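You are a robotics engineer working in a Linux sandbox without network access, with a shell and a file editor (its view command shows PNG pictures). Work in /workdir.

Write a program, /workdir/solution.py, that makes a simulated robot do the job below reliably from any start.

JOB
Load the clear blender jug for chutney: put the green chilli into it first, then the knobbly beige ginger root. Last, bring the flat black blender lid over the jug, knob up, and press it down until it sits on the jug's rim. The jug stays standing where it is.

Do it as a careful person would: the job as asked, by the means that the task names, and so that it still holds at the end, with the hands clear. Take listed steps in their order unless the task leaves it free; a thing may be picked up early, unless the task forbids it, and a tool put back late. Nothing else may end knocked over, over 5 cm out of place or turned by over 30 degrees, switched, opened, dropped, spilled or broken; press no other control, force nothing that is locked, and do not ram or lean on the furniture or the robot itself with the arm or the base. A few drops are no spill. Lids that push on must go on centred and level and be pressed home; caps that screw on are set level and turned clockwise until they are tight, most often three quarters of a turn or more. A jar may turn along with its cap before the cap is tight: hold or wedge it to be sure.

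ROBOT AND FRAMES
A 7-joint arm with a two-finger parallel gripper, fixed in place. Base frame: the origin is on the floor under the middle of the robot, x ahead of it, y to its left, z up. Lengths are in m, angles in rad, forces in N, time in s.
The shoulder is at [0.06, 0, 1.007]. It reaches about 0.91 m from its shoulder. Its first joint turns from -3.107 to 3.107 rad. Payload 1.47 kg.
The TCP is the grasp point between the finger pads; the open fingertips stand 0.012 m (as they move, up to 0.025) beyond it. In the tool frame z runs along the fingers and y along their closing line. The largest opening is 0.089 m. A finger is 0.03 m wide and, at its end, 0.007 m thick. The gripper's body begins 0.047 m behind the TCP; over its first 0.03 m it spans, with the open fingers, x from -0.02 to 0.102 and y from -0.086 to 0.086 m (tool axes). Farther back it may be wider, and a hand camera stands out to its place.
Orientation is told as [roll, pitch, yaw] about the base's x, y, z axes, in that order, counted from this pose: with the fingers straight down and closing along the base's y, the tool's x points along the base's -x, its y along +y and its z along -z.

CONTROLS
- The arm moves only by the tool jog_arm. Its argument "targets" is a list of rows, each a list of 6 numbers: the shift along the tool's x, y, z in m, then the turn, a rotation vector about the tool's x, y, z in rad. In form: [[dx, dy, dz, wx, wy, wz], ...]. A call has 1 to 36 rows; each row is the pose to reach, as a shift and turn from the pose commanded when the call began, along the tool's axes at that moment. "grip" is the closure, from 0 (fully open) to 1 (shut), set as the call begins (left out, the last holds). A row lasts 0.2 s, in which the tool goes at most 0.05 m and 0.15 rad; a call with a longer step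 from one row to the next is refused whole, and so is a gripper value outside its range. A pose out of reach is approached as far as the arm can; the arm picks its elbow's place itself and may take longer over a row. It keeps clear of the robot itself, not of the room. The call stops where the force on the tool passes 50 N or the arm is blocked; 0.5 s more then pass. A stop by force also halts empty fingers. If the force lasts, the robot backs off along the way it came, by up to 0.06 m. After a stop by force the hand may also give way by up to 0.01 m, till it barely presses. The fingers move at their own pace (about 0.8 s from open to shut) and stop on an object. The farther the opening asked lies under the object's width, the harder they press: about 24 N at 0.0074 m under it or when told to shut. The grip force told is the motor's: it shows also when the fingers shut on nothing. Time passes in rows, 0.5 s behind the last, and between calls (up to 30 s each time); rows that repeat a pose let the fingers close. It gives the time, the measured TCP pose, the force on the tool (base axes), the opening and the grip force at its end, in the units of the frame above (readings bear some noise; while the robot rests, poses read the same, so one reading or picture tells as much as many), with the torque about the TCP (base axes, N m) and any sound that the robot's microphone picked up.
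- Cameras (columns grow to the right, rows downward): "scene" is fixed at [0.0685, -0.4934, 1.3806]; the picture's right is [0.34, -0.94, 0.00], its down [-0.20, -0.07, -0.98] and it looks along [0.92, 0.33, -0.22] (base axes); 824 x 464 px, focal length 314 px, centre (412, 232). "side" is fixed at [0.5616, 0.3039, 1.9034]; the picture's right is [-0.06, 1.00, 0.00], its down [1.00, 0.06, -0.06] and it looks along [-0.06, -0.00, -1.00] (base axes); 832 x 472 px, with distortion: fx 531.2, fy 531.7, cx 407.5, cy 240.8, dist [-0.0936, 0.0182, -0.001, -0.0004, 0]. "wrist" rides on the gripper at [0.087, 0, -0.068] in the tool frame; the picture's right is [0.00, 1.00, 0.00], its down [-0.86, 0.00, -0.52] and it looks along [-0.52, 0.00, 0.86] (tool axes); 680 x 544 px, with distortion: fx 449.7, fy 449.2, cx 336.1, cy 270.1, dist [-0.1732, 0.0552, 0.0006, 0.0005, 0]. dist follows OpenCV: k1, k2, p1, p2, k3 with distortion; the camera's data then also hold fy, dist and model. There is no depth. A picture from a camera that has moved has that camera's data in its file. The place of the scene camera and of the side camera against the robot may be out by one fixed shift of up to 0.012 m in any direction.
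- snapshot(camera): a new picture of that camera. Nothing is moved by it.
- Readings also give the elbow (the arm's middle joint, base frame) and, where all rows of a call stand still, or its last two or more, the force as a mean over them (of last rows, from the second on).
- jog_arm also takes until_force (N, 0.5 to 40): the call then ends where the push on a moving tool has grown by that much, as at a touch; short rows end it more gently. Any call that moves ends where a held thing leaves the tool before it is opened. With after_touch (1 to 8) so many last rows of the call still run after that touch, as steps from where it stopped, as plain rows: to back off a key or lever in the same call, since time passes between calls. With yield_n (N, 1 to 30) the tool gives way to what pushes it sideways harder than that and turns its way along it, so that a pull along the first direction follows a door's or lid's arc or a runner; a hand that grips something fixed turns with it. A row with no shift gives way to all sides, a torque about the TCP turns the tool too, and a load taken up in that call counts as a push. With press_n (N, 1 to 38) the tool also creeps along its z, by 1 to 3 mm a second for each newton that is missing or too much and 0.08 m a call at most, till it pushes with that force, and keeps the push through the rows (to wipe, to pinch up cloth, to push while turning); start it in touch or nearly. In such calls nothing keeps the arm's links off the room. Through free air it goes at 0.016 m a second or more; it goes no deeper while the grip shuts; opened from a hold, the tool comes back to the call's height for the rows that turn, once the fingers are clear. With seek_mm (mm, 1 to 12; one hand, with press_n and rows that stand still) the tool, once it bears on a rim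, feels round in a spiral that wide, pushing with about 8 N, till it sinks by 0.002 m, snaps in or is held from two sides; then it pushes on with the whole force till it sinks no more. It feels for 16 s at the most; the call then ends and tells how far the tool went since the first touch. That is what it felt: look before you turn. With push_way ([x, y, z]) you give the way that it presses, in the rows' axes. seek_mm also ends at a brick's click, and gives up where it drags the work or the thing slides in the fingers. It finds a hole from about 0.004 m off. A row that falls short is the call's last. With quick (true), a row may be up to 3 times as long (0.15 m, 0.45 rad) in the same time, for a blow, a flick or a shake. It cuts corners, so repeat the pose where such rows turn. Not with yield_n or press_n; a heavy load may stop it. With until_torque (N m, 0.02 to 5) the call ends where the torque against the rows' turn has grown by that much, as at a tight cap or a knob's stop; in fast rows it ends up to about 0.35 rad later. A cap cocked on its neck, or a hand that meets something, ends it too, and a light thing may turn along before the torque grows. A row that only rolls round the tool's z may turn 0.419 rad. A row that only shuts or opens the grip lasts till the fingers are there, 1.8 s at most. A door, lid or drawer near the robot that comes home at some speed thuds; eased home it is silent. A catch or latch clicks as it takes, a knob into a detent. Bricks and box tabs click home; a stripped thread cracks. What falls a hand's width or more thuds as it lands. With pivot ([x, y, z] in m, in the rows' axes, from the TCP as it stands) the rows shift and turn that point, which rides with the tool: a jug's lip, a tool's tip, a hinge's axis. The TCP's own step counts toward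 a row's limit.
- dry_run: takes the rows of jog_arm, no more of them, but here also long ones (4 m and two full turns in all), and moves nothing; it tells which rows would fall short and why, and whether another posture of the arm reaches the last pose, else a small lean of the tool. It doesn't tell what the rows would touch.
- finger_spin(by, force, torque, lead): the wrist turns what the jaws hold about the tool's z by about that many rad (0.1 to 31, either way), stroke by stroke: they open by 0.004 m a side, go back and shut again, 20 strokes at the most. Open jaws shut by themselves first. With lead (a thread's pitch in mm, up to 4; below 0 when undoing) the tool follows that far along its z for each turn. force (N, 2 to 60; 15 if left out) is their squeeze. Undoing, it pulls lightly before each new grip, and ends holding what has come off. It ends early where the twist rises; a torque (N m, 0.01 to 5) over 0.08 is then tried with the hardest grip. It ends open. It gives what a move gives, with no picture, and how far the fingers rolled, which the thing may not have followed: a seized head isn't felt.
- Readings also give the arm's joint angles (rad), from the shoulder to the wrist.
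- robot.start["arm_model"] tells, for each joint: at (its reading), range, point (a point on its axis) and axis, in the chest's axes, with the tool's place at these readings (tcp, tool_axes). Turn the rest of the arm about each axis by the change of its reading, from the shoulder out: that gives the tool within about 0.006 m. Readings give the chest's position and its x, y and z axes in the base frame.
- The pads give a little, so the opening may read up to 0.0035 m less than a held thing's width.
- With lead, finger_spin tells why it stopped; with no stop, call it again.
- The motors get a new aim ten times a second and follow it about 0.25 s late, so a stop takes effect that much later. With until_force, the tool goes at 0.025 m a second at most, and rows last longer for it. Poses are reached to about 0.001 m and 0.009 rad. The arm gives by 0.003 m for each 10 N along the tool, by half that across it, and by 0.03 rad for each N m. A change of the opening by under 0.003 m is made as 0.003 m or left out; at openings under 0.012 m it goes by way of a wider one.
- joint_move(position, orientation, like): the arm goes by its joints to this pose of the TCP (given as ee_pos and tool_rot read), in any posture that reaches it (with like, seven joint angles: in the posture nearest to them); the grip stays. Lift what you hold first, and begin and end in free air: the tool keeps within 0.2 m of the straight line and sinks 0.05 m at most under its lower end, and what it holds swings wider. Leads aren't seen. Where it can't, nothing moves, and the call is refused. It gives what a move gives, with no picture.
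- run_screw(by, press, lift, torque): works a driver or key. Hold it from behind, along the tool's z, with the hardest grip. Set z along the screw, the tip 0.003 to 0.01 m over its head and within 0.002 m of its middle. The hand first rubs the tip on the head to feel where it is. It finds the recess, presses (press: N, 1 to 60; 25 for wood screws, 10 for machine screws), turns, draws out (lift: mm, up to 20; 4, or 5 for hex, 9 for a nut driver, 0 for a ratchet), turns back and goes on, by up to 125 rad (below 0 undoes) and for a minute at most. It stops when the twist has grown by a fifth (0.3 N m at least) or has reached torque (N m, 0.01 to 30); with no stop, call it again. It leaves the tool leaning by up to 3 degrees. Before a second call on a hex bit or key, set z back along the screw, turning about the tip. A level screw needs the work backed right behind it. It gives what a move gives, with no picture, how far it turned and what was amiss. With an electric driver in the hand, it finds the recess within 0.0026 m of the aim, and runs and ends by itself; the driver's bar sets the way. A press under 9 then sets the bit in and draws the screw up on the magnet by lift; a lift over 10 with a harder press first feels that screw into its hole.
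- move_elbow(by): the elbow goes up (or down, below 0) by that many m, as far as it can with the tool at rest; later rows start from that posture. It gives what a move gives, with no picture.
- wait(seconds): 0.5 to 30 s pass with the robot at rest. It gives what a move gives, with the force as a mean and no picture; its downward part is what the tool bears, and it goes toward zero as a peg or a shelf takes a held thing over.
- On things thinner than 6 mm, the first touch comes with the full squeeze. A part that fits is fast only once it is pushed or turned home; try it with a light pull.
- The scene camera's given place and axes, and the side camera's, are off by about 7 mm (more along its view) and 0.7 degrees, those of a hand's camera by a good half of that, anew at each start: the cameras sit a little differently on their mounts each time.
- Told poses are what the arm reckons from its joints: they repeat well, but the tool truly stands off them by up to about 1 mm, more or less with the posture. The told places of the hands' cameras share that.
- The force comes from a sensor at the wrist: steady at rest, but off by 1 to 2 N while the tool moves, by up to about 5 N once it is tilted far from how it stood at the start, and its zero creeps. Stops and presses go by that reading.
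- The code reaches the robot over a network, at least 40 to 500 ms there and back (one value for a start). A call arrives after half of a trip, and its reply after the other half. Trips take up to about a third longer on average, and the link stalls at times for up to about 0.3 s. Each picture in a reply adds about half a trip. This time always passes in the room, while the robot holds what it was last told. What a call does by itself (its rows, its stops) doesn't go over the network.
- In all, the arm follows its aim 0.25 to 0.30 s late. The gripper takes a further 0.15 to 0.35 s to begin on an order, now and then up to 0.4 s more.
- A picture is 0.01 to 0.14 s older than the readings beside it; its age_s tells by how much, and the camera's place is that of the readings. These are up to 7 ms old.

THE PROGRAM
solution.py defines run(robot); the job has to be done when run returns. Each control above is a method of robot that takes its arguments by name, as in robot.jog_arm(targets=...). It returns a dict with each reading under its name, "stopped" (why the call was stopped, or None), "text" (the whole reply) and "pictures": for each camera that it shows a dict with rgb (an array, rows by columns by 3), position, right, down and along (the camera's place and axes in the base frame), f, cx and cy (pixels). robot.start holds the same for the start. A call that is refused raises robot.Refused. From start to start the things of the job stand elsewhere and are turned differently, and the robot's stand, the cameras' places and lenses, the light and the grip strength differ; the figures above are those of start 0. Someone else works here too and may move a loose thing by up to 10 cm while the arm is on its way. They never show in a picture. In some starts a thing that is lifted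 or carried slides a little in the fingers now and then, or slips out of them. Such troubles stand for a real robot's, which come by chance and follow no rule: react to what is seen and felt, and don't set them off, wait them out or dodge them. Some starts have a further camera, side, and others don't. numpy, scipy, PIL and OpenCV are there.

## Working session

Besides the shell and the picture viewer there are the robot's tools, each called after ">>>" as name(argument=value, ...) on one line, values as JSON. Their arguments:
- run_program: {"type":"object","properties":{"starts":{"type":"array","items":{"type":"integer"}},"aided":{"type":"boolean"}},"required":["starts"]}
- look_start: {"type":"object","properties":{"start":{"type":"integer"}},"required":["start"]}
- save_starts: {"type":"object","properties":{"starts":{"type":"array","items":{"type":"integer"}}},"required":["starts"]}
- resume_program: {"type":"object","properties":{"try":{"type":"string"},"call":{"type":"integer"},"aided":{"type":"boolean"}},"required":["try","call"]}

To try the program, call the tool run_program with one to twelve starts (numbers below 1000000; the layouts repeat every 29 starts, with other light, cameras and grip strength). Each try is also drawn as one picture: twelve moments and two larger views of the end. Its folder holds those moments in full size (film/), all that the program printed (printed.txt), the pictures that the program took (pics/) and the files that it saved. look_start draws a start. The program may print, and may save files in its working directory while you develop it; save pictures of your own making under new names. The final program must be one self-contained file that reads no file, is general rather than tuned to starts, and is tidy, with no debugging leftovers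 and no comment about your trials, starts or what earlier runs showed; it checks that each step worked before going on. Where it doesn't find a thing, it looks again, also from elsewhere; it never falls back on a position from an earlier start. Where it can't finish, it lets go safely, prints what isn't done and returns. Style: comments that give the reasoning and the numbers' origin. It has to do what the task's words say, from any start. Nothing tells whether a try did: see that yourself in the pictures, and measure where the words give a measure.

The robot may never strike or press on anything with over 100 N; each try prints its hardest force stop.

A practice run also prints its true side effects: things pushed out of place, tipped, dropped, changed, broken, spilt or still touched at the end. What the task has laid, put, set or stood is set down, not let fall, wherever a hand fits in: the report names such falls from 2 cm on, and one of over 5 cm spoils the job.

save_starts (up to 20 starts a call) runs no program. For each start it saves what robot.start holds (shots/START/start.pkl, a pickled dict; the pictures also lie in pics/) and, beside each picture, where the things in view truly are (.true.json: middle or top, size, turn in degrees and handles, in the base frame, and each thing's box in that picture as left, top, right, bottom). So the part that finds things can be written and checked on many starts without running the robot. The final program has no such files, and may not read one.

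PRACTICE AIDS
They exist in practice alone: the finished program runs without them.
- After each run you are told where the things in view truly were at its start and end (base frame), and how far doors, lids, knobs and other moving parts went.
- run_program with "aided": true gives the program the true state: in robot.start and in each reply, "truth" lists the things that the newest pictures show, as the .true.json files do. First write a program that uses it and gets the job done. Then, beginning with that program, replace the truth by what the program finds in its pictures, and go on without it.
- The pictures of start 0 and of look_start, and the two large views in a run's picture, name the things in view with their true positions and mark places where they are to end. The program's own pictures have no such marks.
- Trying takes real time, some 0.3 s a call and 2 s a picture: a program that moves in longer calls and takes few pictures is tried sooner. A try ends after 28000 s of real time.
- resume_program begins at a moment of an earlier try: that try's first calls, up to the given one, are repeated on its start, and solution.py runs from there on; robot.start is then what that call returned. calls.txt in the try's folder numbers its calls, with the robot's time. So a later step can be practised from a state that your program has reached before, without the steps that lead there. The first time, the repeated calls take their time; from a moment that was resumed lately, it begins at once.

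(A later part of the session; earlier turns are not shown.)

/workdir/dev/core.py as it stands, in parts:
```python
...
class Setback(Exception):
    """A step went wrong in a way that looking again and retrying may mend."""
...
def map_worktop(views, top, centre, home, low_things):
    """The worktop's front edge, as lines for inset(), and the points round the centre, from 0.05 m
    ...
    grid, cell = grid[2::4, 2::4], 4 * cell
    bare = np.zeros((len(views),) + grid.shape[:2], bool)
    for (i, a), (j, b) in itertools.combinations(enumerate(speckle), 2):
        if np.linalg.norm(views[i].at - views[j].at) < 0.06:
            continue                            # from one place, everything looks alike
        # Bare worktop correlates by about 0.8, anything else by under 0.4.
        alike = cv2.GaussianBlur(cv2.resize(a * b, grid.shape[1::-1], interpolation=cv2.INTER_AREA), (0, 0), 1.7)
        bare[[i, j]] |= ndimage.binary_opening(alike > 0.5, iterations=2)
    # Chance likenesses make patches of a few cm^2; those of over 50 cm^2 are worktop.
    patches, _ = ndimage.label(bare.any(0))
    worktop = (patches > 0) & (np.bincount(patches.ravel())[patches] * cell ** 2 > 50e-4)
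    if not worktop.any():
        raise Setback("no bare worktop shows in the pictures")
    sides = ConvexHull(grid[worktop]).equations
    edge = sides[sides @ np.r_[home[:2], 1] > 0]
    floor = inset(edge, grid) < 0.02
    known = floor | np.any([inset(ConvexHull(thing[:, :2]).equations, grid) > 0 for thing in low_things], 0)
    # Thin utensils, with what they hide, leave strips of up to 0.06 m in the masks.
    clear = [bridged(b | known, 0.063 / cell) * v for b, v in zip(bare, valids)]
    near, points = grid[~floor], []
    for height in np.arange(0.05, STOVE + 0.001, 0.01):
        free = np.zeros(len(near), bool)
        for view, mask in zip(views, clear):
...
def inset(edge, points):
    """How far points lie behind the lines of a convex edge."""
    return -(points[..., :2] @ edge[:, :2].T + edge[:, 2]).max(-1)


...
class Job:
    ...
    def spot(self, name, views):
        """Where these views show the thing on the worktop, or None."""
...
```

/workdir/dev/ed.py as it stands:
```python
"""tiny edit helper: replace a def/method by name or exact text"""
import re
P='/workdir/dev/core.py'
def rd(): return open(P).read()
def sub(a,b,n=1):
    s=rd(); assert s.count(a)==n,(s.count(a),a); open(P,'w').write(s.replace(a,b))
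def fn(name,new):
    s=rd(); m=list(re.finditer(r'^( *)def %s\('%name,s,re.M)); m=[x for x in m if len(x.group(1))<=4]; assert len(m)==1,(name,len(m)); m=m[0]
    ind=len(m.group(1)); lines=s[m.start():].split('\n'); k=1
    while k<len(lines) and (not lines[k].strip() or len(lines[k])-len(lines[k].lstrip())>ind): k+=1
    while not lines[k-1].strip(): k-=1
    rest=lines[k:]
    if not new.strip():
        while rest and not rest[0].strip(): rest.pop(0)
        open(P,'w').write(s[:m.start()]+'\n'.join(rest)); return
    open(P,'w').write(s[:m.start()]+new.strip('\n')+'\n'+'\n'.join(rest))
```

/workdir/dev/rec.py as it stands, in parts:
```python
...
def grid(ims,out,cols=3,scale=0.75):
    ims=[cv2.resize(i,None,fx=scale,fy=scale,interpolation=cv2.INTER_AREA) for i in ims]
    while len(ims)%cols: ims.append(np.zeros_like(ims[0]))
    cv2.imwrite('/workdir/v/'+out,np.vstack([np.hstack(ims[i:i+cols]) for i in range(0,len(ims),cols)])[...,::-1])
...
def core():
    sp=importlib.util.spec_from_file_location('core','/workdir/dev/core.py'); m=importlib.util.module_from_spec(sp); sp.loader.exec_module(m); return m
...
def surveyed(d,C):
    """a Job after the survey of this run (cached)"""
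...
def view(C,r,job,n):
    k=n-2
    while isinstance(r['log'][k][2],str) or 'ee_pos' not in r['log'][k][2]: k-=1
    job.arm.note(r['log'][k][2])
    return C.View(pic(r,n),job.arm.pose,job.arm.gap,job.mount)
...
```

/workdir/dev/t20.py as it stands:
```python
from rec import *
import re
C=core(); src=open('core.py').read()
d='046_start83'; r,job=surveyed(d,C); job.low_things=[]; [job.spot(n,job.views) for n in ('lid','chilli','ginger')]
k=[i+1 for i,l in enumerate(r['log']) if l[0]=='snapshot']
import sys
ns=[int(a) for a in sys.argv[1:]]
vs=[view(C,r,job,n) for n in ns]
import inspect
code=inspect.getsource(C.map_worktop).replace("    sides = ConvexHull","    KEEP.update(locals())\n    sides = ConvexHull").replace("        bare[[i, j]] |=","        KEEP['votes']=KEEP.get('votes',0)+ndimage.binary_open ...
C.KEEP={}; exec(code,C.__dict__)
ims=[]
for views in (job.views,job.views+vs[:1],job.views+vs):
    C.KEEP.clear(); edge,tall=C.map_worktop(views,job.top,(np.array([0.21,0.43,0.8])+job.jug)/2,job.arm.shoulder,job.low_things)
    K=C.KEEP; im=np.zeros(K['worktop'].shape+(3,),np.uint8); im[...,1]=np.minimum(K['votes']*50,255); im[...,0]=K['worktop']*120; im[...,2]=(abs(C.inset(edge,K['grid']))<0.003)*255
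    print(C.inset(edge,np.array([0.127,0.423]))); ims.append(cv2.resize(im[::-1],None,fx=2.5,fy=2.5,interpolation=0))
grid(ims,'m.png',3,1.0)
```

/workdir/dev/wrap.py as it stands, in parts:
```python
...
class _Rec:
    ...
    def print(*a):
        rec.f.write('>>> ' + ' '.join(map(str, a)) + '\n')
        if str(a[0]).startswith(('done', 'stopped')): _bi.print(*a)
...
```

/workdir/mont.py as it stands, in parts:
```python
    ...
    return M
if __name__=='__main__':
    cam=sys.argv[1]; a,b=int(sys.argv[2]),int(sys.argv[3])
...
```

```bash
cd /workdir && sed -n 1130,1450p dev/core.py
```

```text
                return
        raise Setback("the jug doesn't show from close by")

    def check_jug(self, view):
        """Whether the view bears out the jug's place.  If not, the hand goes to look at the jug."""
        view = view.without(np.any([food_mask(view, name, self.grey) for name in FOODS], axis=0))
        foot, match, share = ring_refine([view], JUG_RINGS, self.jug)
        enough, self.jug_match = self.jug_match, JUG_MATCH
        # Under a quarter of the rings says nothing either way; 4 mm is the lid's play.
        if share >= 0.25 and match > enough:
            return True
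        foot = ring_search([view], JUG_RINGS, self.jug, 0.15)
        if share < 0.25 if foot is None else np.linalg.norm(foot - self.jug) < 0.004:
            return True
        print("the jug may have been moved")
        before, self.jug = self.jug, self.jug if foot is None else foot
        self.arm.follow([self.lifted(self.arm.pose)])
        self.find_jug()
        if np.linalg.norm(self.jug - before) < 0.003:
            self.jug_match = 0.6 * match    # it hasn't, so that view just shows it poorly
        return False

    # ---- The foods ------------------------------------------------------------------------------

    def vantage(self, place, used):
        """A new place for the camera over a food: right above it, or as far off as it takes to see
        past the jug's wall and handle, which lean over a food at its foot."""
        spots = at_height(plan_grid(place, 0.05, 0.0125), self.top + 0.015).reshape(-1, 3)
        eyes = at_height(plan_grid(place, 0.2, 0.025), self.top + EYE).reshape(-1, 3)
        sights = np.linspace(spots[:, None], eyes, 40)[:22]             # as high as the jug is
        hidden = (self.from_jug(sights) < 0).any(0).mean(0)
        too_far = np.maximum(self.arm.distance(eyes) - max(self.arm.distance(place), 0.7), 0)
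        # A tenth of the place hidden is as bad as a view from 0.14 m aside, or 0.02 m out of reach.
        costs = hidden + 0.7 * np.linalg.norm((eyes - place)[:, :2], axis=1) + 5 * too_far
        for eye in used:
            costs += np.linalg.norm(eyes - eye, axis=1) < 0.06
        return eyes[costs.argmin()]

    def locate_food(self, name):
        """The food as a view from above shows it."""
        place = self.places.pop(name, None)
        for _ in range(3):
            place, used = self.search(name) if place is None else place, []
            for _ in range(4):
                eye, bearing = self.vantage(place, used), self.arm.bearing(place)
                view = self.look_at(place, back=(place - eye) @ compass(bearing),
                                    aside=(eye - place) @ compass(bearing + np.pi / 2))
                if not self.check_jug(view):
                    continue
                # Here a part of it will do, as a hint where to look next.
                food = find_food([view], name, self.grey, self.top, place, least=0.003)
                if food is None:
                    break
                aimed_at, place = np.linalg.norm((food.middle - place)[:2]) < 0.03, food.middle
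                if aimed_at and food.whole and food.likeness() > 0.1:
                    self.places[name] = place
                    self.low_things.append(food.outline)
                    self.map_round(place, [view])
                    return food
                used += [eye] * int(aimed_at)
            place = None
        raise GiveUp("the %s doesn't show whole from above" % name)

    def plan_grasps(self, food, low, tried):
        """Grasps with their costs.  Upright ones hold best; the hand leans only to reach far out or
        to keep clear of things."""
        arm, thick, cramped = self.arm, FOODS[food.name]["thick"], self.crowding(food.middle) > 1
        widely = cramped or bool(tried)
        # Beyond the wider range of leans, the camera or the wrist would meet the worktop.
        leans = np.linspace(-0.6, 1.05, 12) if widely else np.linspace(-0.45, 0.9, 10)
        rolls, options = np.linspace(-0.2, 0.2, 5), []
        for (cost, middle, angle, width), slack in itertools.product(grips_on(food, widely), (0.02, 0.008)):
            gap = min(width + slack, FULL_GAP)
            headings = [arm.heading_at(middle, angle + flip) for flip in (0, np.pi)]
            poses = np.array([np.r_[middle, angles] for angles in itertools.product(rolls, leans, headings)])
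            poses, bite = lowered(poses, gap, width, food.middle[2] - thick / 2)
            # A grip near one end, or with one finger raised, won't carry; the ginger may even shoot out.
            makeshift = cramped & ((np.linalg.norm(middle - food.middle) > 0.025) | (abs(poses[:, 3]) > 0.05))
            # The costs are weighed so that 1 is as bad as a grip 0.02 m off the food's middle.
            costs = (cost + 0.7 * (slack < 0.01) + 4 * poses[:, 4] ** 2 + 10 * abs(poses[:, 3])
                     + DETOUR * makeshift * (food.name == "ginger"))
            for plan, blame in tried:
                if isinstance(plan, Grasp):
                    costs += blame * (0.5 + (abs(poses[:, 4:] - plan.pose[4:]) < [0.2, 0.6]).all(1))
            costs += np.where(bite > 0.002, self.strain([poses, backed(poses)], gap), np.inf)
            usable = np.flatnonzero(np.isfinite(costs))
            for k, in_way in zip(usable, self.intrusion(poses[usable], gap, low, 0.001)):
                if in_way < 0.001 or slack < 0.01:
                    grasp = Grasp(poses[k], gap, width, in_way, makeshift[k])
                    options.append((costs[k] + min(in_way / 0.001, 3), grasp))
        return options

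    def strain(self, stages, gap):
        """What it costs to turn the wrist far, to stretch the arm and to come close to things, for
        plans that each pass through one pose of every stage; infinite for those that can't be done."""
        arm = self.arm
        turn = abs(stages[0][:, 5] - [arm.bearing(pose) for pose in stages[0]])
        reach = np.min([arm.spare_reach(poses) for poses in stages], axis=0)
        room, crowded = np.full(len(turn), np.inf), np.zeros(len(turn))
        # The last joint turns by 3.1 rad either way; poses are reached to about 2 mm.
        usable = (turn < 2.9) & (reach > 0.004)
        for poses in stages:
            room[usable] = np.minimum(room[usable], self.room(poses[usable], gap))
            usable &= room > 0.004
            crowded[usable] = np.maximum(crowded[usable], self.intrusion(poses[usable], gap, self.tall, 0.01))
            usable &= crowded < 0.01
        costs = (0.2 * turn + 3 * np.maximum(turn - 2.3, 0) + np.maximum(0.02 - reach, 0) / 0.01
                 + (np.maximum(0.02 - room, 0) + crowded) / 0.005)
        return np.where(usable, costs, np.inf)

    def slides(self, food, low, lengths):
        """The shifts that take the food to a better place without running it into the jug or the lid
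        or near the edge: (the cost of that place and of utensils in the way, shift)."""
        now, outline = self.crowding(food.middle), food.outline[::5]
        for angle, length in itertools.product(np.linspace(0, 2 * np.pi, 24, endpoint=False), lengths):
            shifts = np.linspace(0, length, 9)[:, None] * compass(angle)
            crowding, swept = self.crowding(food.middle + shifts), outline + shifts[:, None]
            clear = np.minimum(self.from_things(swept), inset(self.edge, swept) - 0.02).min(1)
            if crowding[-1] < now - 0.7 and crowding.max() < now + 0.5 and clear.min() > min(clear[0], 0.005) - 0.002:
                yield crowding[-1] + 3 * (low.query(swept[1:])[0] < 0.003).any(1).mean(), shifts[-1]

    def plan_pushes(self, food, low, tried):
        """Pushes with their costs.  Shut fingers fit where open ones don't, and a food goes straight
        ahead of them the better, the nearer to its middle they meet it."""
        headings = self.arm.bearing(food.middle) + np.linspace(-2.8, 2.8, 15)
        angles = np.array(list(itertools.product(np.linspace(-0.4, 0.4, 5), np.linspace(-0.5, 0.75, 6), headings)))
        tilts, plans = 3 * angles[:, 1] ** 2 + 6 * angles[:, 0] ** 2, []
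        for (cost, shift), lane in itertools.product(self.slides(food, low, (0.045, 0.09)), (0, 0.012, -0.012)):
            way = shift / np.linalg.norm(shift)
            poses, overhang = behind_food(food, angles, way, lane)
            behind = (food.middle - poses[:, :3]) @ way
            costs = DETOUR + cost + tilts + abs(lane) / 0.015 + abs(behind) / 0.04 + overhang / 0.005
            for plan, blame in tried:
                if isinstance(plan, Push):
                    costs += blame * (0.5 + (np.linalg.norm((poses - plan.pose)[:, :2], axis=1) < 0.015))
            # The fingers go 0.01 m before the food starts to move.
            plans += [(c, Push(pose, 0.0, shift + 0.01 * way)) for c, pose in zip(costs[behind > 0], poses[behind > 0])]
        plans.sort(key=lambda plan: plan[0])
        options = []
        for start in range(0, len(plans), 500):
            costs, pushes = zip(*plans[start:start + 500])
            poses, shifts = np.array([p.pose for p in pushes]), np.array([p.shift for p in pushes])
            costs += self.strain([poses, *(moved(poses, share * shifts) for share in (1, 0.5)), backed(poses)], 0.0)
            usable = np.flatnonzero(np.isfinite(costs))
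            usable = usable[self.intrusion(poses[usable], 0.0, low, 0.002) == 0]
            options += [(costs[k], pushes[k]) for k in usable]
            # The rest can't be cheaper than the best so far.
            if len(options) > 25 and min(option[0] for option in options) < plans[start:][:500][-1][0]:
                break
        return options

    def choose(self, options, above):
        """Of (cost, plan) pairs, the cheapest plan whose pose, its first item, and the pose above that
        the arm finds it can follow to."""
        for _, plan in sorted(options, key=lambda option: option[0])[:25]:
            way = self.route(self.arm.pose, above(plan[0]))
            if way is not None and self.arm.can_follow([*way, plan[0]]):
                return plan
        raise Setback("no pose for the hand is both clear and within reach")

    def take_food(self, name, tried):
        """Pick the food up, rather in another way than those tried in vain: (plan, its blame)."""
        arm = self.arm
        food, lid = self.locate_food(name), self.places.get("lid")
        # A finger and its play take up 0.02 m.
        if lid is not None and np.linalg.norm((food.outline - lid)[:, :2], axis=1).min() < LID_RADIUS + 0.02:
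            self.shift_lid(food.middle)
            raise Setback("the lid lay too close to the " + name)
        low = cKDTree(low_clutter(food, self.grey, self.top))
        options = self.plan_grasps(food, low, tried)
        if all(cost > DETOUR for cost, _ in options):
            # Unseen worktop is mapped as something tall, so more views may show more room.
            self.map_round(food.middle, [food.view, *self.look_round(food.middle)])
            options = self.plan_grasps(food, low, tried) + self.plan_pushes(food, low, tried)
        plan = self.choose(options, backed)
        arm.set_gap(plan.gap)
        self.go(backed(plan.pose))
        arm.settle(backed(plan.pose))
        tried.append((plan, 0.5))               # the food may just show poorly from here
        if coverage(self.snap(), food, self.grey) < 0.75:
            raise Setback("the %s isn't where it was" % name)
        tried[-1] = (plan, 2.0)
        if isinstance(plan, Push):
            self.push_clear(food, plan)
            raise Setback("the %s lay too cramped to be taken at once" % name)
        self.straddle(food, plan)
        self.close_on(food, plan, low)
        tried[-1] = (plan, 0.5)                 # a slip from here on says little against the pose
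        # The load is modelled as spheres 6 mm inside its outline, which reach 3 mm beyond it.
        rim = food.outline[::max(len(food.outline) // 40, 1)]
        rim = rim + (food.middle - rim) * (0.006 / np.linalg.norm(food.middle - rim, axis=1, keepdims=True))
        self.load = np.c_[(rim - arm.pose[:3]) @ axes_of(arm.pose), np.full(len(rim), 0.009)]
        self.load_name, self.taken_at = name, (arm.pose, plan.gap)
        del self.places[name]
        arm.follow([backed(plan.pose)])
        self.check_hold()

    def push_clear(self, food, push):
        """Bring the shut fingers down behind the food and push it, till they meet anything heavy."""
        arm = self.arm
        arm.feel(push.pose)
        if arm.pose[2] < push.pose[2] + 0.0025:
            arm.feel(moved(push.pose, push.shift), step=0.004)
            self.places[food.name] = food.middle + 0.8 * np.r_[(arm.pose - push.pose)[:2], 0]
            arm.follow([moved(arm.pose, 0.3 * (push.pose - arm.pose)[:3] + 0.003 * UP)])
        arm.follow([backed(arm.pose)])

    def straddle(self, food, grasp):
        """Bring the open fingers down on both sides of the food."""
        arm = self.arm
        if grasp.in_way > 0.001:
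            # Narrow fingers go down to just over the food and spread, which nudges the utensil aside.
            arm.set_gap(grasp.width - 0.006)
            arm.feel(moved(grasp.pose, UP * (FOODS[food.name]["thick"] + 0.003)))
            arm.set_gap(grasp.gap + 2 * (grasp.in_way + 0.012))
            arm.set_gap(grasp.gap)
        arm.feel(grasp.pose)
        if arm.pose[2] > grasp.pose[2] + 0.0025 or coverage(self.snap(), food, self.grey) < 0.6:
            arm.follow([backed(grasp.pose)])
            raise Setback("the fingers didn't come down on both sides of the " + food.name)

    def close_on(self, food, grasp, low):
        """Shut the fingers on the food, and open them again unless the hold is fit to carry it."""
        arm = self.arm
        # A makeshift grip is a light one, as a hard one might shoot the food at the jug.
        if FOODS[food.name]["tender"] or grasp.makeshift:
            arm.pinch(grasp.width - 0.003)
        else:
            arm.set_gap(0)
        # The pads give by up to 3.5 mm; a much narrower gap means that the food has swung round.
        if grasp.makeshift or not (arm.holds() and -0.012 < arm.gap - grasp.width < 0.008):
            self.draw_clear(food, grasp, low)
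            arm.set_gap(grasp.gap)
            arm.follow([backed(arm.pose)])
            raise Setback("the %s has to be taken anew, by a better hold" % food.name)

    def draw_clear(self, food, grasp, low):
        """Draw what lies between the fingers 0.05 m toward the open, if it doesn't lie there already.
        The best way is along the closing line, as even a loose food is pushed along that."""
        arm, across = self.arm, compass(self.arm.pose[5] + np.pi / 2)
        # Fingers that have shut to less than the planned width have come down on the worktop.
        rise = UP * (0.002 + max(tip_reach(arm.gap) - tip_reach(grasp.width), 0))
        for _, shift in sorted(self.slides(food, low, [0.05]), key=lambda s: s[0] - abs(s[1] @ across) / 0.05):
            poses = np.array([moved(arm.pose, rise + share * shift) for share in (0.5, 1)])
            if np.isfinite(self.strain([poses, backed(poses)], grasp.gap)).all():
                arm.nudge(rise)
                arm.feel(poses[-1], step=0.005)
                return

    def plan_drops(self, name, gap):
        """Poses for letting the food go, and heights to come from, with their costs.  The knuckles are
        wider than the jug, so only the fingertips go in: as deep as leaves them 7 mm of room when open."""
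        bearing, options = self.arm.bearing(self.jug), []
        taken_lean, slope = self.taken_at[0][4], FOODS[name]["slope"]
        for turn, more, sign in itertools.product(np.linspace(-2.8, 2.8, 9), (0, 0.15, 0.3, 0.6, 0.9), (1, -1)):
            # Beyond these leans the camera or the wrist would be lowest.
            lean = np.clip(taken_lean + sign * (slope + more), -0.35, 1.2)
            if abs(lean - taken_lean) < 0.9 * slope:
                continue
            pose = np.r_[0, 0, 0, 0, lean, bearing + turn]
            load = self.load[:, :3] @ axes_of(pose).T
            middle = np.array(cv2.minEnclosingCircle((load[:, :2] * 1000).astype(np.float32))[0]) / 1000
            pose[:3] = self.jug + np.r_[-middle, JUG_HEIGHT + 0.015 - (load[:, 2] - self.load[:, 3]).min()]
            hover = self.lifted(pose)[2] - 0.02
            poses = np.array([moved(pose, UP * (z - pose[2])) for z in np.arange(hover, pose[2] - 0.12, -0.003)])
            fits = (self.room(poses, gap, hollow=True) > 0.007) & (self.arm.spare_reach(poses) > 0.006)
            depth = np.argmin(np.r_[fits, False])
            if depth:
                # The cost is the food's height, plus a few mm for poses that strain the wrist.
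                height = poses[depth - 1, 2] + load[:, 2].mean()
                cost = height + 0.008 * abs(turn) + 0.03 * max(lean - 0.9, 0) + 0.03 * max(more - 0.3, 0)
                options.append((cost, (poses[depth - 1], hover)))
        return options

    def drop_food(self, name):
        """Carry the held food to the jug, lower it in and let it go."""
        arm = self.arm
        for _ in range(3):
            gap = min(arm.gap + 0.016, FULL_GAP)        # 8 mm a side frees a knob or a bend
            options = self.plan_drops(name, gap)
            hovers = {id(pose): hover for _, (pose, hover) in options}

            def above(pose):
                return moved(pose, UP * (hovers[id(pose)] - pose[2]))

            pose, _ = self.choose(options, above)
            self.go(above(pose))
            arm.settle(above(pose))
            if self.check_jug(self.snap()):
                break
        else:
            raise Setback("the jug doesn't stay in one place")
        blocked = arm.feel(pose, step=0.004)
        self.check_hold()
        middle = arm.pose[:3] + axes_of(arm.pose) @ self.load[:, :3].mean(0)
        if blocked and middle[2] > self.top + JUG_HEIGHT:
            arm.follow([above(pose)])
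            raise Setback("the %s caught on the jug's rim" % name)
        arm.set_gap(gap)
        self.load = None
        arm.follow([above(pose)])
        arm.set_gap(FULL_GAP)                   # here, a food that hung in the fingers still falls in

    def in_jug(self, name):
        """Whether the food lies in the jug."""
        views = [self.look_at(self.jug, height=0.44)]
        if not self.check_jug(views[0]):
            views = [self.look_at(self.jug, height=0.44)]
        foot, match, _ = ring_refine(views, JUG_RINGS, self.jug)
        self.jug = foot if match > 0.4 else self.jug
        grid = plan_grid(self.jug, 0.15, 0.002)
        out = np.linalg.norm(grid - self.jug[:2], axis=-1)

        def share(height, where):
            """How much of the food's area all views show on this level."""
            points = at_height(grid, self.top + height)
            shown = [view.read(food_mask(view, name, self.grey), view.project(points)) for view in views]
            return (np.all(shown, axis=0) & where).sum() * 0.002 ** 2 / FOODS[name]["area"]

        # Down the axis, on the level of the jug's floor, neither reflections in the wall nor food
        # lying outside against the foot show within 0.04 m of the middle.
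```

```bash
cd /workdir && sed -n 1450,1730p dev/core.py
```

```text
        # lying outside against the foot show within 0.04 m of the middle.
        if share(0.055, out < 0.04) > 0.15:
            return True
        # It may stand against the wall: then three views meet on it inside, and not on the worktop.
        views = self.look_round(self.jug)
        inside = max(share(height, out < np.interp(height, *JUG_WALL)) for height in np.arange(0.04, 0.18, 0.01))
        return inside > max(share(FOODS[name]["thick"] / 2, out > JUG_WALL[1][0]), 0.08)

    def put_in(self, name):
        """Take the food to the jug until a picture shows it inside."""
        tried, carried = [], False
        for _ in range(ATTEMPTS):
            try:
                if carried and self.near_jug(name) and self.in_jug(name):
                    self.places.pop(name, None)
                    print("the %s is in the jug" % name)
                    return
                carried = False
                self.take_food(name, tried)
                carried = True
                self.drop_food(name)
            except Setback as setback:
                print(setback)
                self.let_go()
        raise GiveUp("the %s couldn't be put into the jug" % name)

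    # ---- The lid --------------------------------------------------------------------------------

    def locate_lid(self):
        """The foot and the normal of the lid on the worktop."""
        place = self.places.pop("lid", None)
        for _ in range(5):
            place = self.search("lid") if place is None else place
            view = self.look_at(place)
            if not self.check_jug(view):
                continue
            near, place = place, find_lid([view], np.r_[place[:2], self.top], 0.2)
            if place is None or np.linalg.norm((place - near)[:2]) > 0.05:
                continue
            # The plug's ring matches by about 0.6 where it shows, and by less than 0 where not.
            if ring_match([view], LID_PLUG_RING, place)[0][0] > 0.3:
                raise GiveUp("the lid lies upside down")
            normal = UP
            # A lid that lies high, or matches worse than a level one, may lean on a utensil.
            if place[2] > self.top + 0.001 or ring_refine([view], LID_RINGS, place)[1] < 0.6:
                foot, tilted, _ = fit_lid([view, *self.look_round(place)], place, UP, 0.015, 0.2)
                if foot[2] > self.top + 0.002:
                    place, normal = foot, tilted
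            self.places["lid"] = place
            self.low_things.append(lid_outline(place))
            self.map_round(place, [view])
            return place, normal
        raise GiveUp("the lid doesn't show from above")

    def knob_pose(self, foot, normal, lean, heading):
        """The pose whose pads pinch the knob's middle, their lower corners skimming the lid."""
        pose = np.r_[foot, 0, lean, heading]
        pad = np.array([-min(0.025 * lean, 0.007), 0, tip_reach(KNOB)])
        rise = LID_SHOULDER + SKIM + (0.015 + pad[0]) * np.sin(lean)
        return tipped(moved(pose, UP * rise - axes_of(pose) @ pad), foot, normal)

    def take_lid(self, foot, normal):
        """Pick the lid up by its knob."""
        arm, gap, options = self.arm, KNOB + 0.018, []
        over_jug = self.jug + UP * (JUG_HEIGHT + 0.04)

        def above(pose):
            return moved(pose, 0.05 * normal)

        # The lid is carried level, so the lean it is taken with has to reach over the jug as well.
        for lean, turn in itertools.product((0.1, 0.2, 0.3, 0.4, 0.5), np.linspace(-1.2, 1.2, 7)):
            pose = self.knob_pose(foot, normal, lean, arm.bearing(foot) + turn)
            poses = np.array([pose, above(pose), self.knob_pose(over_jug, UP, lean, arm.bearing(self.jug))])
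            room, reach = self.room(poses[:2], gap, lid=False).min(), arm.spare_reach(poses).min()
            if room > 0.004 and reach > 0.006:
                # As with the foods: upright is best, and the last 0.03 m of room or reach cost extra.
                cost = 3 * lean + 0.3 * abs(turn) + max(0.025 - room, 0) / 0.006 + max(0.03 - reach, 0) / 0.02
                options.append((cost + self.intrusion(pose, gap, self.tall, 0.01)[0] / 0.005, (pose,)))
        pose, = self.choose(options, above)
        arm.set_gap(gap)
        self.go(above(pose))
        seen, match, _ = ring_refine([self.snap()], LID_RINGS, foot, normal)
        if match < 0.35:
            raise Setback("the lid isn't where it was")
        pose = moved(pose, seen - foot)
        arm.follow([moved(pose, 0.018 * normal)])
        arm.settle(moved(pose, 0.018 * normal))
        arm.feel(pose, step=0.002)
        if arm.misses(pose, 0.003):
            arm.follow([above(pose)])
            raise Setback("the fingers didn't come down beside the lid's knob")
        arm.set_gap(0)
        self.taken_at = arm.pose, gap
        # The pads give by up to 3.5 mm.
        if abs(arm.gap - KNOB) > 0.007:
            arm.set_gap(gap)
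            arm.follow([above(pose)])
            raise Setback("the fingers didn't close on the lid's knob")
        del self.places["lid"]
        self.hold_lid((seen - arm.pose[:3]) @ axes_of(arm.pose), normal @ axes_of(arm.pose))
        self.see_held_lid()
        arm.follow([moved(arm.pose, 0.05 * UP)])
        self.check_hold()

    def shift_lid(self, point):
        """Set the lid down 0.04 m aside, away from a point but well on the worktop."""
        foot, normal = self.locate_lid()
        for turn in (0, 0.5, -0.5, 1, -1, 1.5, -1.5):
            shift = 0.04 * compass(direction(point, foot) + turn)
            if inset(self.edge, foot + shift) > 0.06 and self.from_jug(foot + shift) > LID_RADIUS + 0.02:
                self.take_lid(foot, normal)
                self.taken_at = moved(self.taken_at[0], shift), self.taken_at[1]
                self.let_go()
                return

    def hold_lid(self, foot, normal):
        """Note how the lid sits in the hand, and fill it with two rings of spheres."""
        self.lid_in_hand, self.load_name = (foot, normal), "lid"
        edge = circles(foot[None], normal[None], LID_RADIUS - 0.011, 0.011, 36)[0]
        self.load = np.c_[np.vstack([edge, (edge + foot + 0.011 * normal) / 2]), np.full(72, 0.012)]

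    def see_held_lid(self):
        """Measure how the lid sits in the fingers now."""
        view, tool, (foot, normal) = self.snap(hide_load=False), axes_of(self.arm.pose), self.lid_in_hand
        foot, normal, match = fit_lid([view], self.arm.pose[:3] + tool @ foot, tool @ normal, 0.008, 0.12)
        if match < 0.35:
            raise Setback("the lid doesn't show in the fingers as it should")
        # The tilt is only seen to 0.03 rad; a smaller change is none.
        tilted = np.linalg.norm(normal @ tool - self.lid_in_hand[1]) > 0.045
        self.hold_lid((foot - self.arm.pose[:3]) @ tool, normal @ tool if tilted else self.lid_in_hand[1])

    def lid_pose(self, foot):
        """The pose that holds the lid level with its foot at this place."""
        held, normal = self.lid_in_hand
        # The worktop's normal in the tool frame is (sin lean, sin roll cos lean, -cos roll cos lean).
        pose = np.r_[foot, np.arctan2(normal[1], -normal[2]), np.arcsin(normal[0]), self.arm.bearing(self.jug)]
        return moved(pose, -axes_of(pose) @ held)

    def seat_lid(self):
        """Lower the held lid onto the jug, press it home and let it go."""
        arm = self.arm
        for _ in range(4):
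            rim = self.jug + UP * JUG_HEIGHT
            # No halt on the way: a lid that falls when it is half over the rim turns over.
            self.go(self.lid_pose(rim + 0.006 * UP))
            self.see_held_lid()
            over, home = self.lid_pose(rim + 0.006 * UP), self.lid_pose(rim - LID_PLUG * UP)
            arm.settle(over)
            touched = arm.feel(moved(home, -0.008 * UP), step=0.002)
            self.check_hold()
            # A plug that lands on the rim stops 12 mm high; half of that tells the two apart.
            if touched and arm.pose[2] < home[2] + LID_PLUG / 2:
                arm.press_down(PRESS)
                arm.set_gap(KNOB + 0.018)
                self.load, self.places["lid"] = None, rim - LID_PLUG * UP
                arm.follow([self.lifted(moved(arm.pose, 0.04 * UP))])
                return
            print("the lid's plug didn't go in")
            arm.follow([self.lid_pose(rim + 0.02 * UP)])
            # The lid hides what is right under it, so the jug is looked at from 0.11 m short of it.
            self.go(self.lid_pose(rim + 0.035 * UP - 0.11 * compass(arm.bearing(rim))))
            self.check_jug(self.snap())
            self.see_held_lid()
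        raise Setback("the lid doesn't go in")

    def lid_on_jug(self):
        """The lid's foot and normal if it lies on top of the jug, else None."""
        home = self.jug + UP * (JUG_HEIGHT - LID_PLUG)
        views = self.look_round(home)
        # It may be seated, lie flat on the rim, or tip toward the jug's middle with its plug half in.
        rises, tilts = np.array([(0, 0), (0.013, 0), (0.008, 0.1), (0.009, 0.2), (0.011, 0.3)]).T[..., None, None]
        shifts = np.mgrid[-16:17, -16:17, 0:1].reshape(3, -1).T * 0.004
        inward = -shifts / (np.linalg.norm(shifts, axis=1, keepdims=True) + 1e-9)
        feet = (home + shifts + rises * UP).reshape(-1, 3)
        normals = (np.cos(tilts) * UP + np.sin(tilts) * inward).reshape(-1, 3)
        total, seen = ring_match(views, LID_RINGS, feet, normals, blur=2)
        best = np.argmax(total / (seen + 0.1))
        foot, normal, match = fit_lid(views, feet[best], normals[best], 0.012, 0.1)
        # The open jug's rim passes for the lid's edge too, but 17 mm too low and without a knob.
        if match < 0.5 or foot[2] < home[2] - 0.006:
            return None
        self.places["lid"] = foot
        return foot, normal

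    def is_seated(self, foot, normal):
        """With one side of its plug on the rim, the lid lies 8 mm high and 0.1 rad askew or more."""
        return foot[2] < self.top + JUG_HEIGHT - LID_PLUG + 0.004 and tilt_of(normal) < 0.065

    def press_knob(self, foot):
        """Press a lid that lies on the jug home, with shut fingertips on the middle of its knob."""
        arm = self.arm
        pose = np.r_[foot + UP * LID_HEIGHT, 0, 0.1, arm.bearing(foot)]
        pose = moved(pose, -axes_of(pose) @ [0, 0, tip_reach(0)])
        arm.set_gap(0)
        self.go(moved(pose, 0.02 * UP))
        touched = arm.feel(moved(pose, -0.012 * UP), step=0.002)
        if touched:
            arm.press_down(PRESS)
        arm.follow([self.lifted(moved(pose, 0.04 * UP))])
        if not touched:
            raise Setback("the fingers didn't meet the lid's knob")

    def close_jug(self):
        """Put the lid on until it has been pressed home and pictures show it seated."""
        carried = pressed = False
        for _ in range(ATTEMPTS):
            try:
                lid = self.lid_on_jug() if carried and self.near_jug("lid") else None
                seated = lid is not None and self.is_seated(*lid)
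                if seated and pressed:
                    print("the lid sits on the jug's rim")
                    return
                carried, pressed = lid is not None, False
                if seated:                      # it slipped out right over the jug
                    self.press_knob(lid[0])
                else:
                    self.take_lid(*(lid or self.locate_lid()))
                    carried = True
                    self.seat_lid()
                pressed = True
            except Setback as setback:
                print(setback)
                self.let_go()
        raise GiveUp("the lid couldn't be seated on the jug")

    # ---- Mending --------------------------------------------------------------------------------

    def let_go(self):
        """Set a load down where it was taken from, or note where it fell."""
        arm = self.arm
        arm.rest()
        if self.load is None:
            return
        pose, gap = self.taken_at
        try:
            if arm.holds():
                self.go(moved(pose, 0.06 * UP))
                arm.feel(moved(pose, -0.004 * UP))
                arm.set_gap(gap)
                arm.follow([backed(pose)])
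        except Setback as setback:
            print(setback)
            arm.rest()
        if not arm.holds():
            self.load, self.places[self.load_name] = None, np.r_[arm.pose[:2], self.top]
            arm.set_gap(gap)                    # or the robot would stop the next move for the loss, too

    def withdraw(self):
        """Leave off: set a load down, open the hand and raise it over everything."""
        arm = self.arm
        try:
            self.let_go()
            if self.load is not None:           # it can't go back, so it goes onto what is under it
                arm.feel(moved(arm.pose, UP * (self.top - arm.pose[2])))
                arm.set_gap(arm.gap + 0.016)
                self.load = None
            if self.top is not None:
                self.go(self.lifted(arm.pose))
                self.clear_sight()
        except (Setback, self.robot.Refused) as trouble:
            print(trouble)

    def near_jug(self, name):
        """Whether the thing left the fingers near enough to the jug to have landed in it or on it."""
        return name not in self.places or np.linalg.norm((self.places[name] - self.jug)[:2]) < 0.15


def run(robot):
    job = Job(robot)
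    todo = ["put the chilli into the jug", "put the ginger into the jug", "press the lid onto the jug"]
    try:
        job.get_ready()
        for name in FOODS:
            job.put_in(name)
            todo.pop(0)
        job.close_jug()
        print("done: the chilli and the ginger are in the jug and its lid is on")
    except Exception as trouble:                # whatever it is, the hand must not stay on a thing
        job.withdraw()
        print("stopped, because %s; not done: %s" % (trouble, ", ".join(todo)))
```

```bash
cd /workdir/dev && python t20.py 90 92 94 96 && ls ../runs | tail -70 | tr '\n' ' '
```

```text
-0.00786367936796295
0.16029288012006754
0.16858363313660096
026_start25 027_start14 027_start16 027_start21 028_start14 028_start16 028_start21 028_start25 029_start16 030_start16 031_start21 032_start14 032_start16 032_start21 033_start21 033_start25 033_start8 034_start14 034_start16 034_start20 034_start8 035_start58 035_start59 035_start60 035_start61 035_start62 035_start63 036_start64 036_start65 036_start66 036_start67 036_start68 036_start69 036_start70 036_start71 037_start72 037_start73 037_start74 037_start75 037_start76 037_start77 037_start78 037_start79 038_start80 038_start81 038_start82 038_start83 038_start84 038_start85 038_start86 039_start100 039_start101 039_start102 039_start103 039_start104 039_start105 039_start106 039_start107 039_start108 039_start109 040_start107 041_start70 042_start72 043_start107 044_start107 045_start107 046_start75 046_start78 046_start83 x008_start2 
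```

View /workdir/v/m.png

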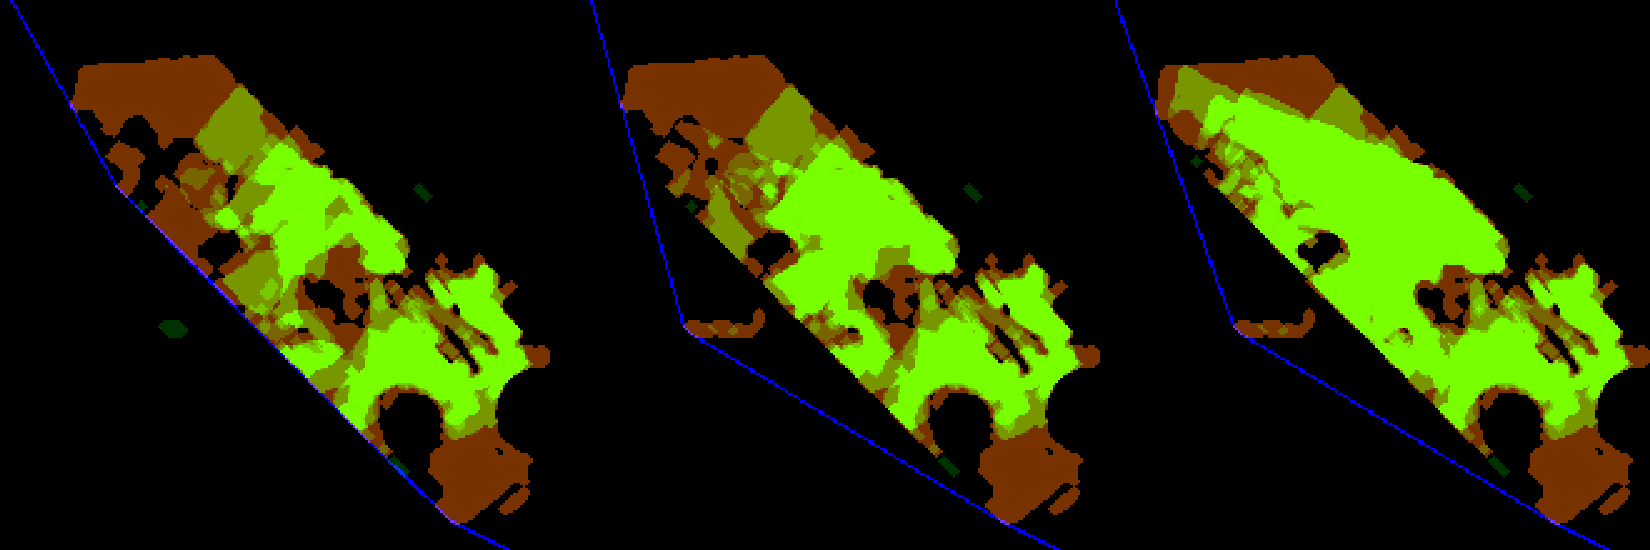

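```bash
cd /workdir/dev && cat > e6.py <<'E'
from ed import *
sub('''    # Chance likenesses make patches of a few cm^2; those of over 50 cm^2 are worktop.
    patches, _ = ndimage.label(bare.any(0))
    worktop = (patches > 0) & (np.bincount(patches.ravel())[patches] * cell ** 2 > 50e-4)
    if not worktop.any():
        raise Setback("no bare worktop shows in the pictures")
    sides = ConvexHull(grid[worktop]).equations
''','''    # Chance likenesses, and edges of other things on that level, make patches of up to 0.01 m^2;
    # the worktop in view is thirty times as large.
    patches, _ = ndimage.label(bare.any(0))
    worktop = (patches > 0) & (np.bincount(patches.ravel())[patches] * cell ** 2 > 0.03)
    if not worktop.any():
        raise Setback("no bare worktop shows in the pictures")
    sides = ConvexHull(grid[worktop]).equations
''')
E
python e6.py && python t20.py 90 92 94 96
cat > t21.py <<'E'
from rec import *
import inspect,sys,os
from multiprocessing import Pool
def one(d):
    C=core(); r,job=surveyed(d,C); job.low_things=[]; pl=[job.spot(n,job.views) for n in ('lid','chilli','ginger')]
    code=inspect.getsource(C.map_worktop).replace("    if not worktop.any()","    KEEP.update(locals())\n    if not worktop.any()")
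    C.KEEP={}; exec(code,C.__dict__)
    ks=[i+1 for i,l in enumerate(r['log']) if l[0]=='snapshot' and i>17]
    out=[];ims=[]
    for p,extra in ((pl[1],ks[:1]),(pl[0],ks[-6:-5]),(pl[2],[])):
        vs=[view(C,r,job,n) for n in extra]
        edge,tall=C.map_worktop(job.views+vs,job.top,(p+job.jug)/2,job.arm.shoulder,job.low_things)
        K=C.KEEP; sizes=np.sort(np.bincount(K['patches'].ravel())[1:]*K['cell']**2)[::-1]
        out.append('%s %s'%(np.round(sizes[:3],3),np.round([C.inset(edge,q) for q in (job.jug,*pl)],3)))
        im=np.zeros(K['worktop'].shape+(3,),np.uint8); im[...,1]=(K['patches']>0)*120; im[...,0]=K['worktop']*120; im[...,2]=(abs(C.inset(edge,K['grid']))<0.004)*255
        ims.append(im[::-1].copy())
    cv2.putText(ims[0],d,(5,15),0,0.45,(255,255,255),1)
    return d+' '+' | '.join(out),ims[0]
if __name__=='__main__':
    ds=sorted(os.path.basename(os.path.dirname(f)) for f in glob.glob('/workdir/runs/03[5-8]_*/rec.pkl'))
    res=Pool(os.cpu_count()).map(one,ds)
    print('\n'.join(r[0] for r in res)); grid([r[1] for r in res],'m.png',8,1.0)
E
nproc; time python t21.py
```

```text
-0.008391284689741374
-0.006974839605132843
-0.002061923211632455
2
035_start58 [0.427 0.002 0.002] [0.219 0.064 0.193 0.172] | [0.425 0.002 0.002] [0.216 0.064 0.192 0.17 ] | [0.432 0.002 0.002] [0.218 0.065 0.193 0.172]
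035_start59 [0.423 0.022 0.004] [0.217 0.13  0.182 0.039] | [0.383 0.02  0.002] [0.217 0.13  0.182 0.039] | [0.418 0.021 0.004] [0.215 0.129 0.18  0.039]
035_start60 [0.449 0.002 0.001] [0.185 0.111 0.053 0.076] | [0.437 0.002 0.001] [0.185 0.112 0.053 0.077] | [0.445 0.002 0.001] [0.186 0.112 0.054 0.077]
035_start61 [0.451 0.006 0.002] [0.202 0.135 0.244 0.239] | [0.445 0.006 0.002] [0.203 0.137 0.245 0.237] | [0.447 0.006 0.002] [0.203 0.135 0.244 0.238]
035_start62 [0.462 0.007 0.002] [0.219 0.101 0.044 0.092] | [0.418 0.006 0.002] [0.218 0.101 0.044 0.091] | [0.457 0.007 0.002] [0.215 0.1   0.041 0.09 ]
035_start63 [0.45  0.007 0.003] [0.216 0.078 0.056 0.043] | [0.436 0.007 0.003] [0.217 0.079 0.057 0.045] | [0.441 0.007 0.004] [0.217 0.079 0.057 0.044]
036_start64 [0.453 0.007 0.002] [0.205 0.089 0.041 0.226] | [0.411 0.006 0.002] [0.206 0.089 0.041 0.225] | [0.449 0.007 0.002] [0.206 0.088 0.041 0.225]
036_start65 [0.458 0.004 0.002] [0.214 0.084 0.066 0.257] | [0.432 0.004 0.002] [0.217 0.088 0.07  0.256] | [0.451 0.004 0.002] [0.216 0.085 0.068 0.258]
036_start66 [0.448 0.005 0.003] [0.218 0.089 0.119 0.098] | [0.417 0.003 0.002] [0.218 0.089 0.118 0.098] | [0.443 0.005 0.003] [0.217 0.089 0.117 0.096]
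036_start67 [0.452 0.003 0.002] [0.217 0.089 0.055 0.099] | [0.42  0.002 0.002] [0.217 0.089 0.054 0.099] | [0.447 0.003 0.002] [0.216 0.088 0.053 0.098]
036_start68 [0.458 0.007 0.002] [0.213 0.123 0.033 0.099] | [0.43  0.007 0.002] [0.215 0.125 0.034 0.1  ] | [0.454 0.007 0.002] [0.214 0.124 0.034 0.1  ]
036_start69 [0.477 0.005 0.002] [0.148 0.142 0.03  0.09 ] | [0.452 0.005 0.003] [0.148 0.141 0.029 0.089] | [0.474 0.004 0.003] [0.148 0.142 0.029 0.089]
036_start70 [0.45  0.006 0.004] [0.217 0.086 0.062 0.212] | [0.429 0.006 0.004] [0.217 0.087 0.062 0.204] | [0.434 0.006 0.002] [0.217 0.087 0.062 0.21 ]
036_start71 [0.416 0.004 0.004] [0.216 0.1   0.255 0.164] | [0.412 0.004 0.004] [0.214 0.1   0.254 0.17 ] | [0.419 0.004 0.002] [0.217 0.099 0.254 0.175]
037_start72 [0.441 0.004 0.002] [0.225 0.08  0.114 0.039] | [0.421 0.004 0.002] [0.225 0.08  0.113 0.039] | [0.423 0.004 0.002] [0.228 0.081 0.116 0.038]
037_start73 [0.446 0.004 0.003] [0.225 0.121 0.128 0.191] | [0.409 0.003 0.003] [0.225 0.121 0.128 0.191] | [0.449 0.004 0.003] [0.225 0.12  0.127 0.193]
037_start74 [0.462 0.006 0.002] [0.214 0.146 0.057 0.091] | [0.437 0.006 0.002] [0.216 0.148 0.06  0.093] | [0.458 0.007 0.002] [0.214 0.146 0.058 0.091]
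037_start75 [0.45  0.004 0.003] [0.236 0.11  0.218 0.188] | [0.436 0.004 0.003] [0.233 0.106 0.215 0.187] | [0.444 0.004 0.002] [0.235 0.104 0.215 0.187]
037_start76 [0.455 0.003 0.002] [0.228 0.16  0.097 0.207] | [0.425 0.002 0.001] [0.216 0.157 0.08  0.19 ] | [0.452 0.003 0.002] [0.217 0.158 0.081 0.19 ]
037_start77 [0.439 0.007 0.004] [0.12  0.105 0.126 0.045] | [0.413 0.007 0.004] [0.122 0.107 0.127 0.047] | [0.422 0.007 0.004] [0.122 0.107 0.128 0.047]
037_start78 [0.464 0.007 0.002] [0.219 0.063 0.051 0.211] | [0.426 0.007 0.002] [0.219 0.063 0.052 0.211] | [0.468 0.006 0.002] [0.219 0.062 0.051 0.211]
037_start79 [0.445 0.004 0.003] [0.193 0.108 0.061 0.054] | [0.44  0.004 0.003] [0.19  0.107 0.058 0.055] | [0.446 0.004 0.002] [0.19  0.108 0.059 0.055]
038_start80 [0.432 0.004 0.003] [0.217 0.101 0.089 0.055] | [0.421 0.004 0.003] [0.217 0.1   0.089 0.056] | [0.43  0.004 0.003] [0.217 0.101 0.088 0.055]
038_start81 [0.438 0.005 0.002] [0.155 0.091 0.125 0.036] | [0.425 0.004 0.003] [0.155 0.091 0.125 0.035] | [0.414 0.005 0.002] [0.154 0.091 0.124 0.035]
038_start82 [0.446 0.004 0.002] [0.134 0.108 0.044 0.255] | [0.43  0.004 0.002] [0.135 0.109 0.045 0.256] | [0.433 0.004 0.003] [0.135 0.109 0.045 0.255]
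038_start83 [0.451 0.007 0.002] [0.189 0.098 0.047 0.063] | [0.426 0.007 0.002] [0.188 0.097 0.047 0.063] | [0.447 0.007 0.002] [0.188 0.097 0.046 0.063]
038_start84 [0.414 0.006 0.004] [0.206 0.097 0.062 0.167] | [0.381 0.006 0.004] [0.204 0.097 0.06  0.168] | [0.407 0.006 0.004] [0.206 0.097 0.062 0.167]
038_start85 [0.461 0.006 0.002] [0.216 0.126 0.064 0.178] | [0.436 0.002 0.001] [0.215 0.125 0.063 0.177] | [0.461 0.006 0.002] [0.214 0.124 0.062 0.176]
038_start86 [0.433 0.002 0.001] [0.223 0.101 0.263 0.195] | [0.399 0.002 0.002] [0.222 0.102 0.264 0.196] | [0.446 0.004 0.002] [0.221 0.1   0.263 0.196]
real	4m28.587s
user	7m52.859s
sys	0m27.881s
```

View /workdir/v/m.png

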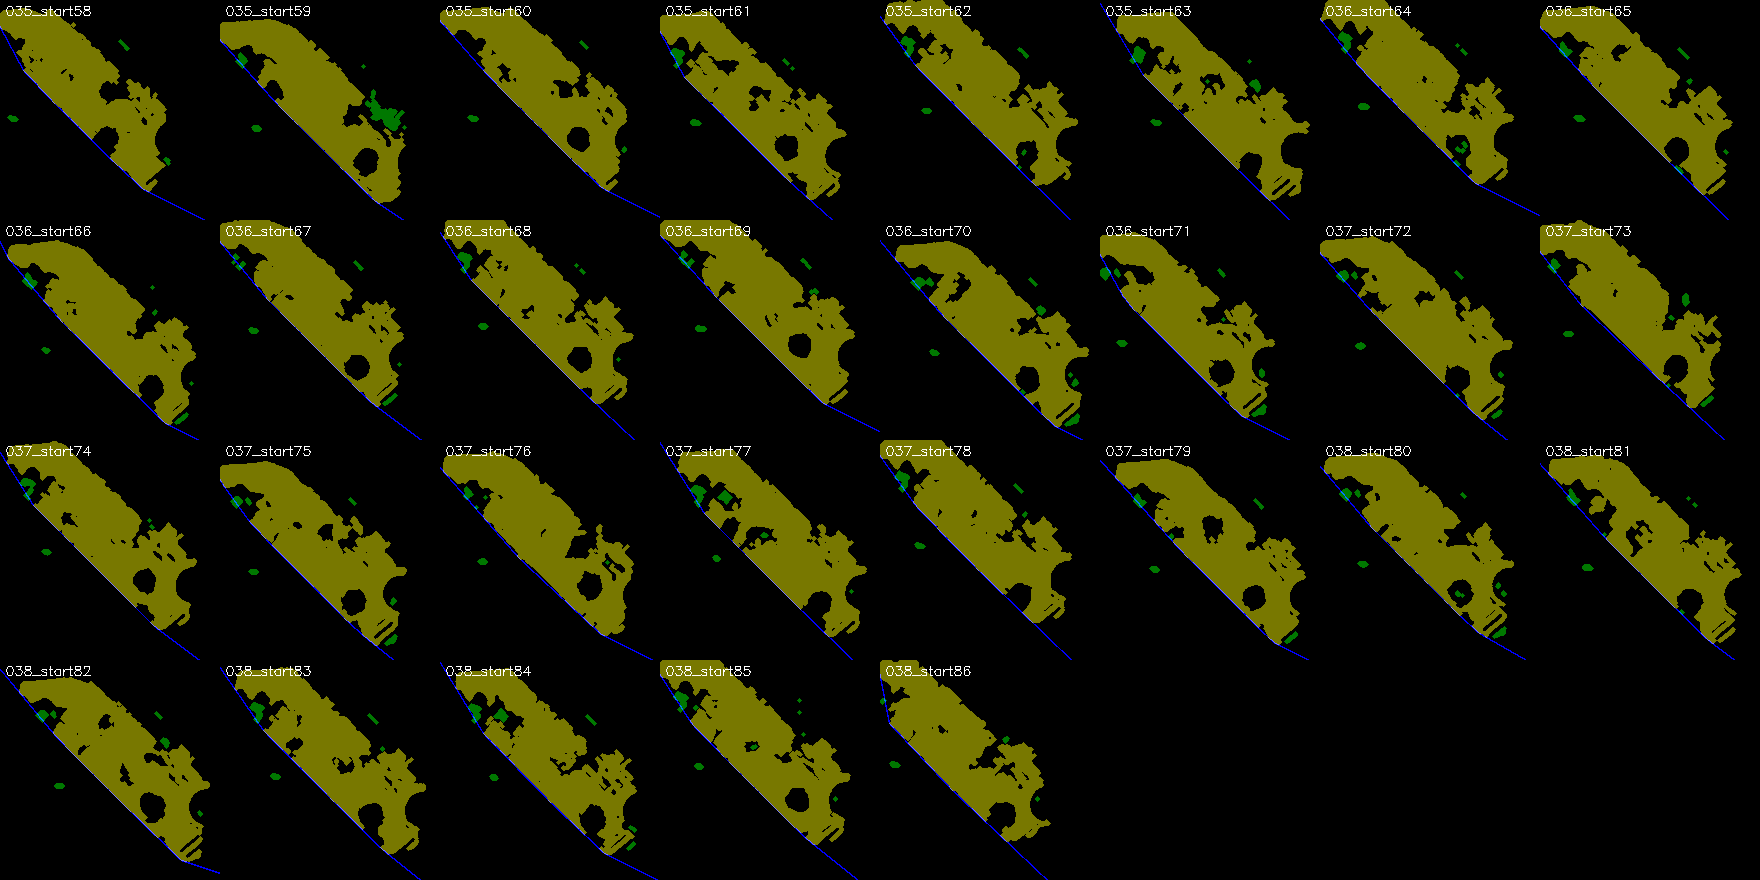

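```bash
cd /workdir/dev && python - <<'E'
from ed import *
sub("    # the worktop in view is thirty times as large.\n","    # the worktop in view has about 0.4 m^2.\n")
E
cd .. && cat dev/core.py dev/hook_cramp.py dev/wrap.py > solution.py && cat dev/ms2.sh
```

```text
#!/bin/bash
for d in /workdir/runs/$1_*; do echo "== $(basename $d)"; grep -E '^>>>|Error|GiveUp' $d/log.txt | sed 's/^>>> //; s/the ginger //; s/the chilli //; s/; the commanded.*//; s/a move was stopped: //; s/lay too cramped.*/pushed/; s/has to be taken anew.*/ANEW/' | awk '/^(PLAN|SHOVE)/{printf "\n%s",$0;next}{printf " | %s",$0}' | cut -c1-190; echo; done
```

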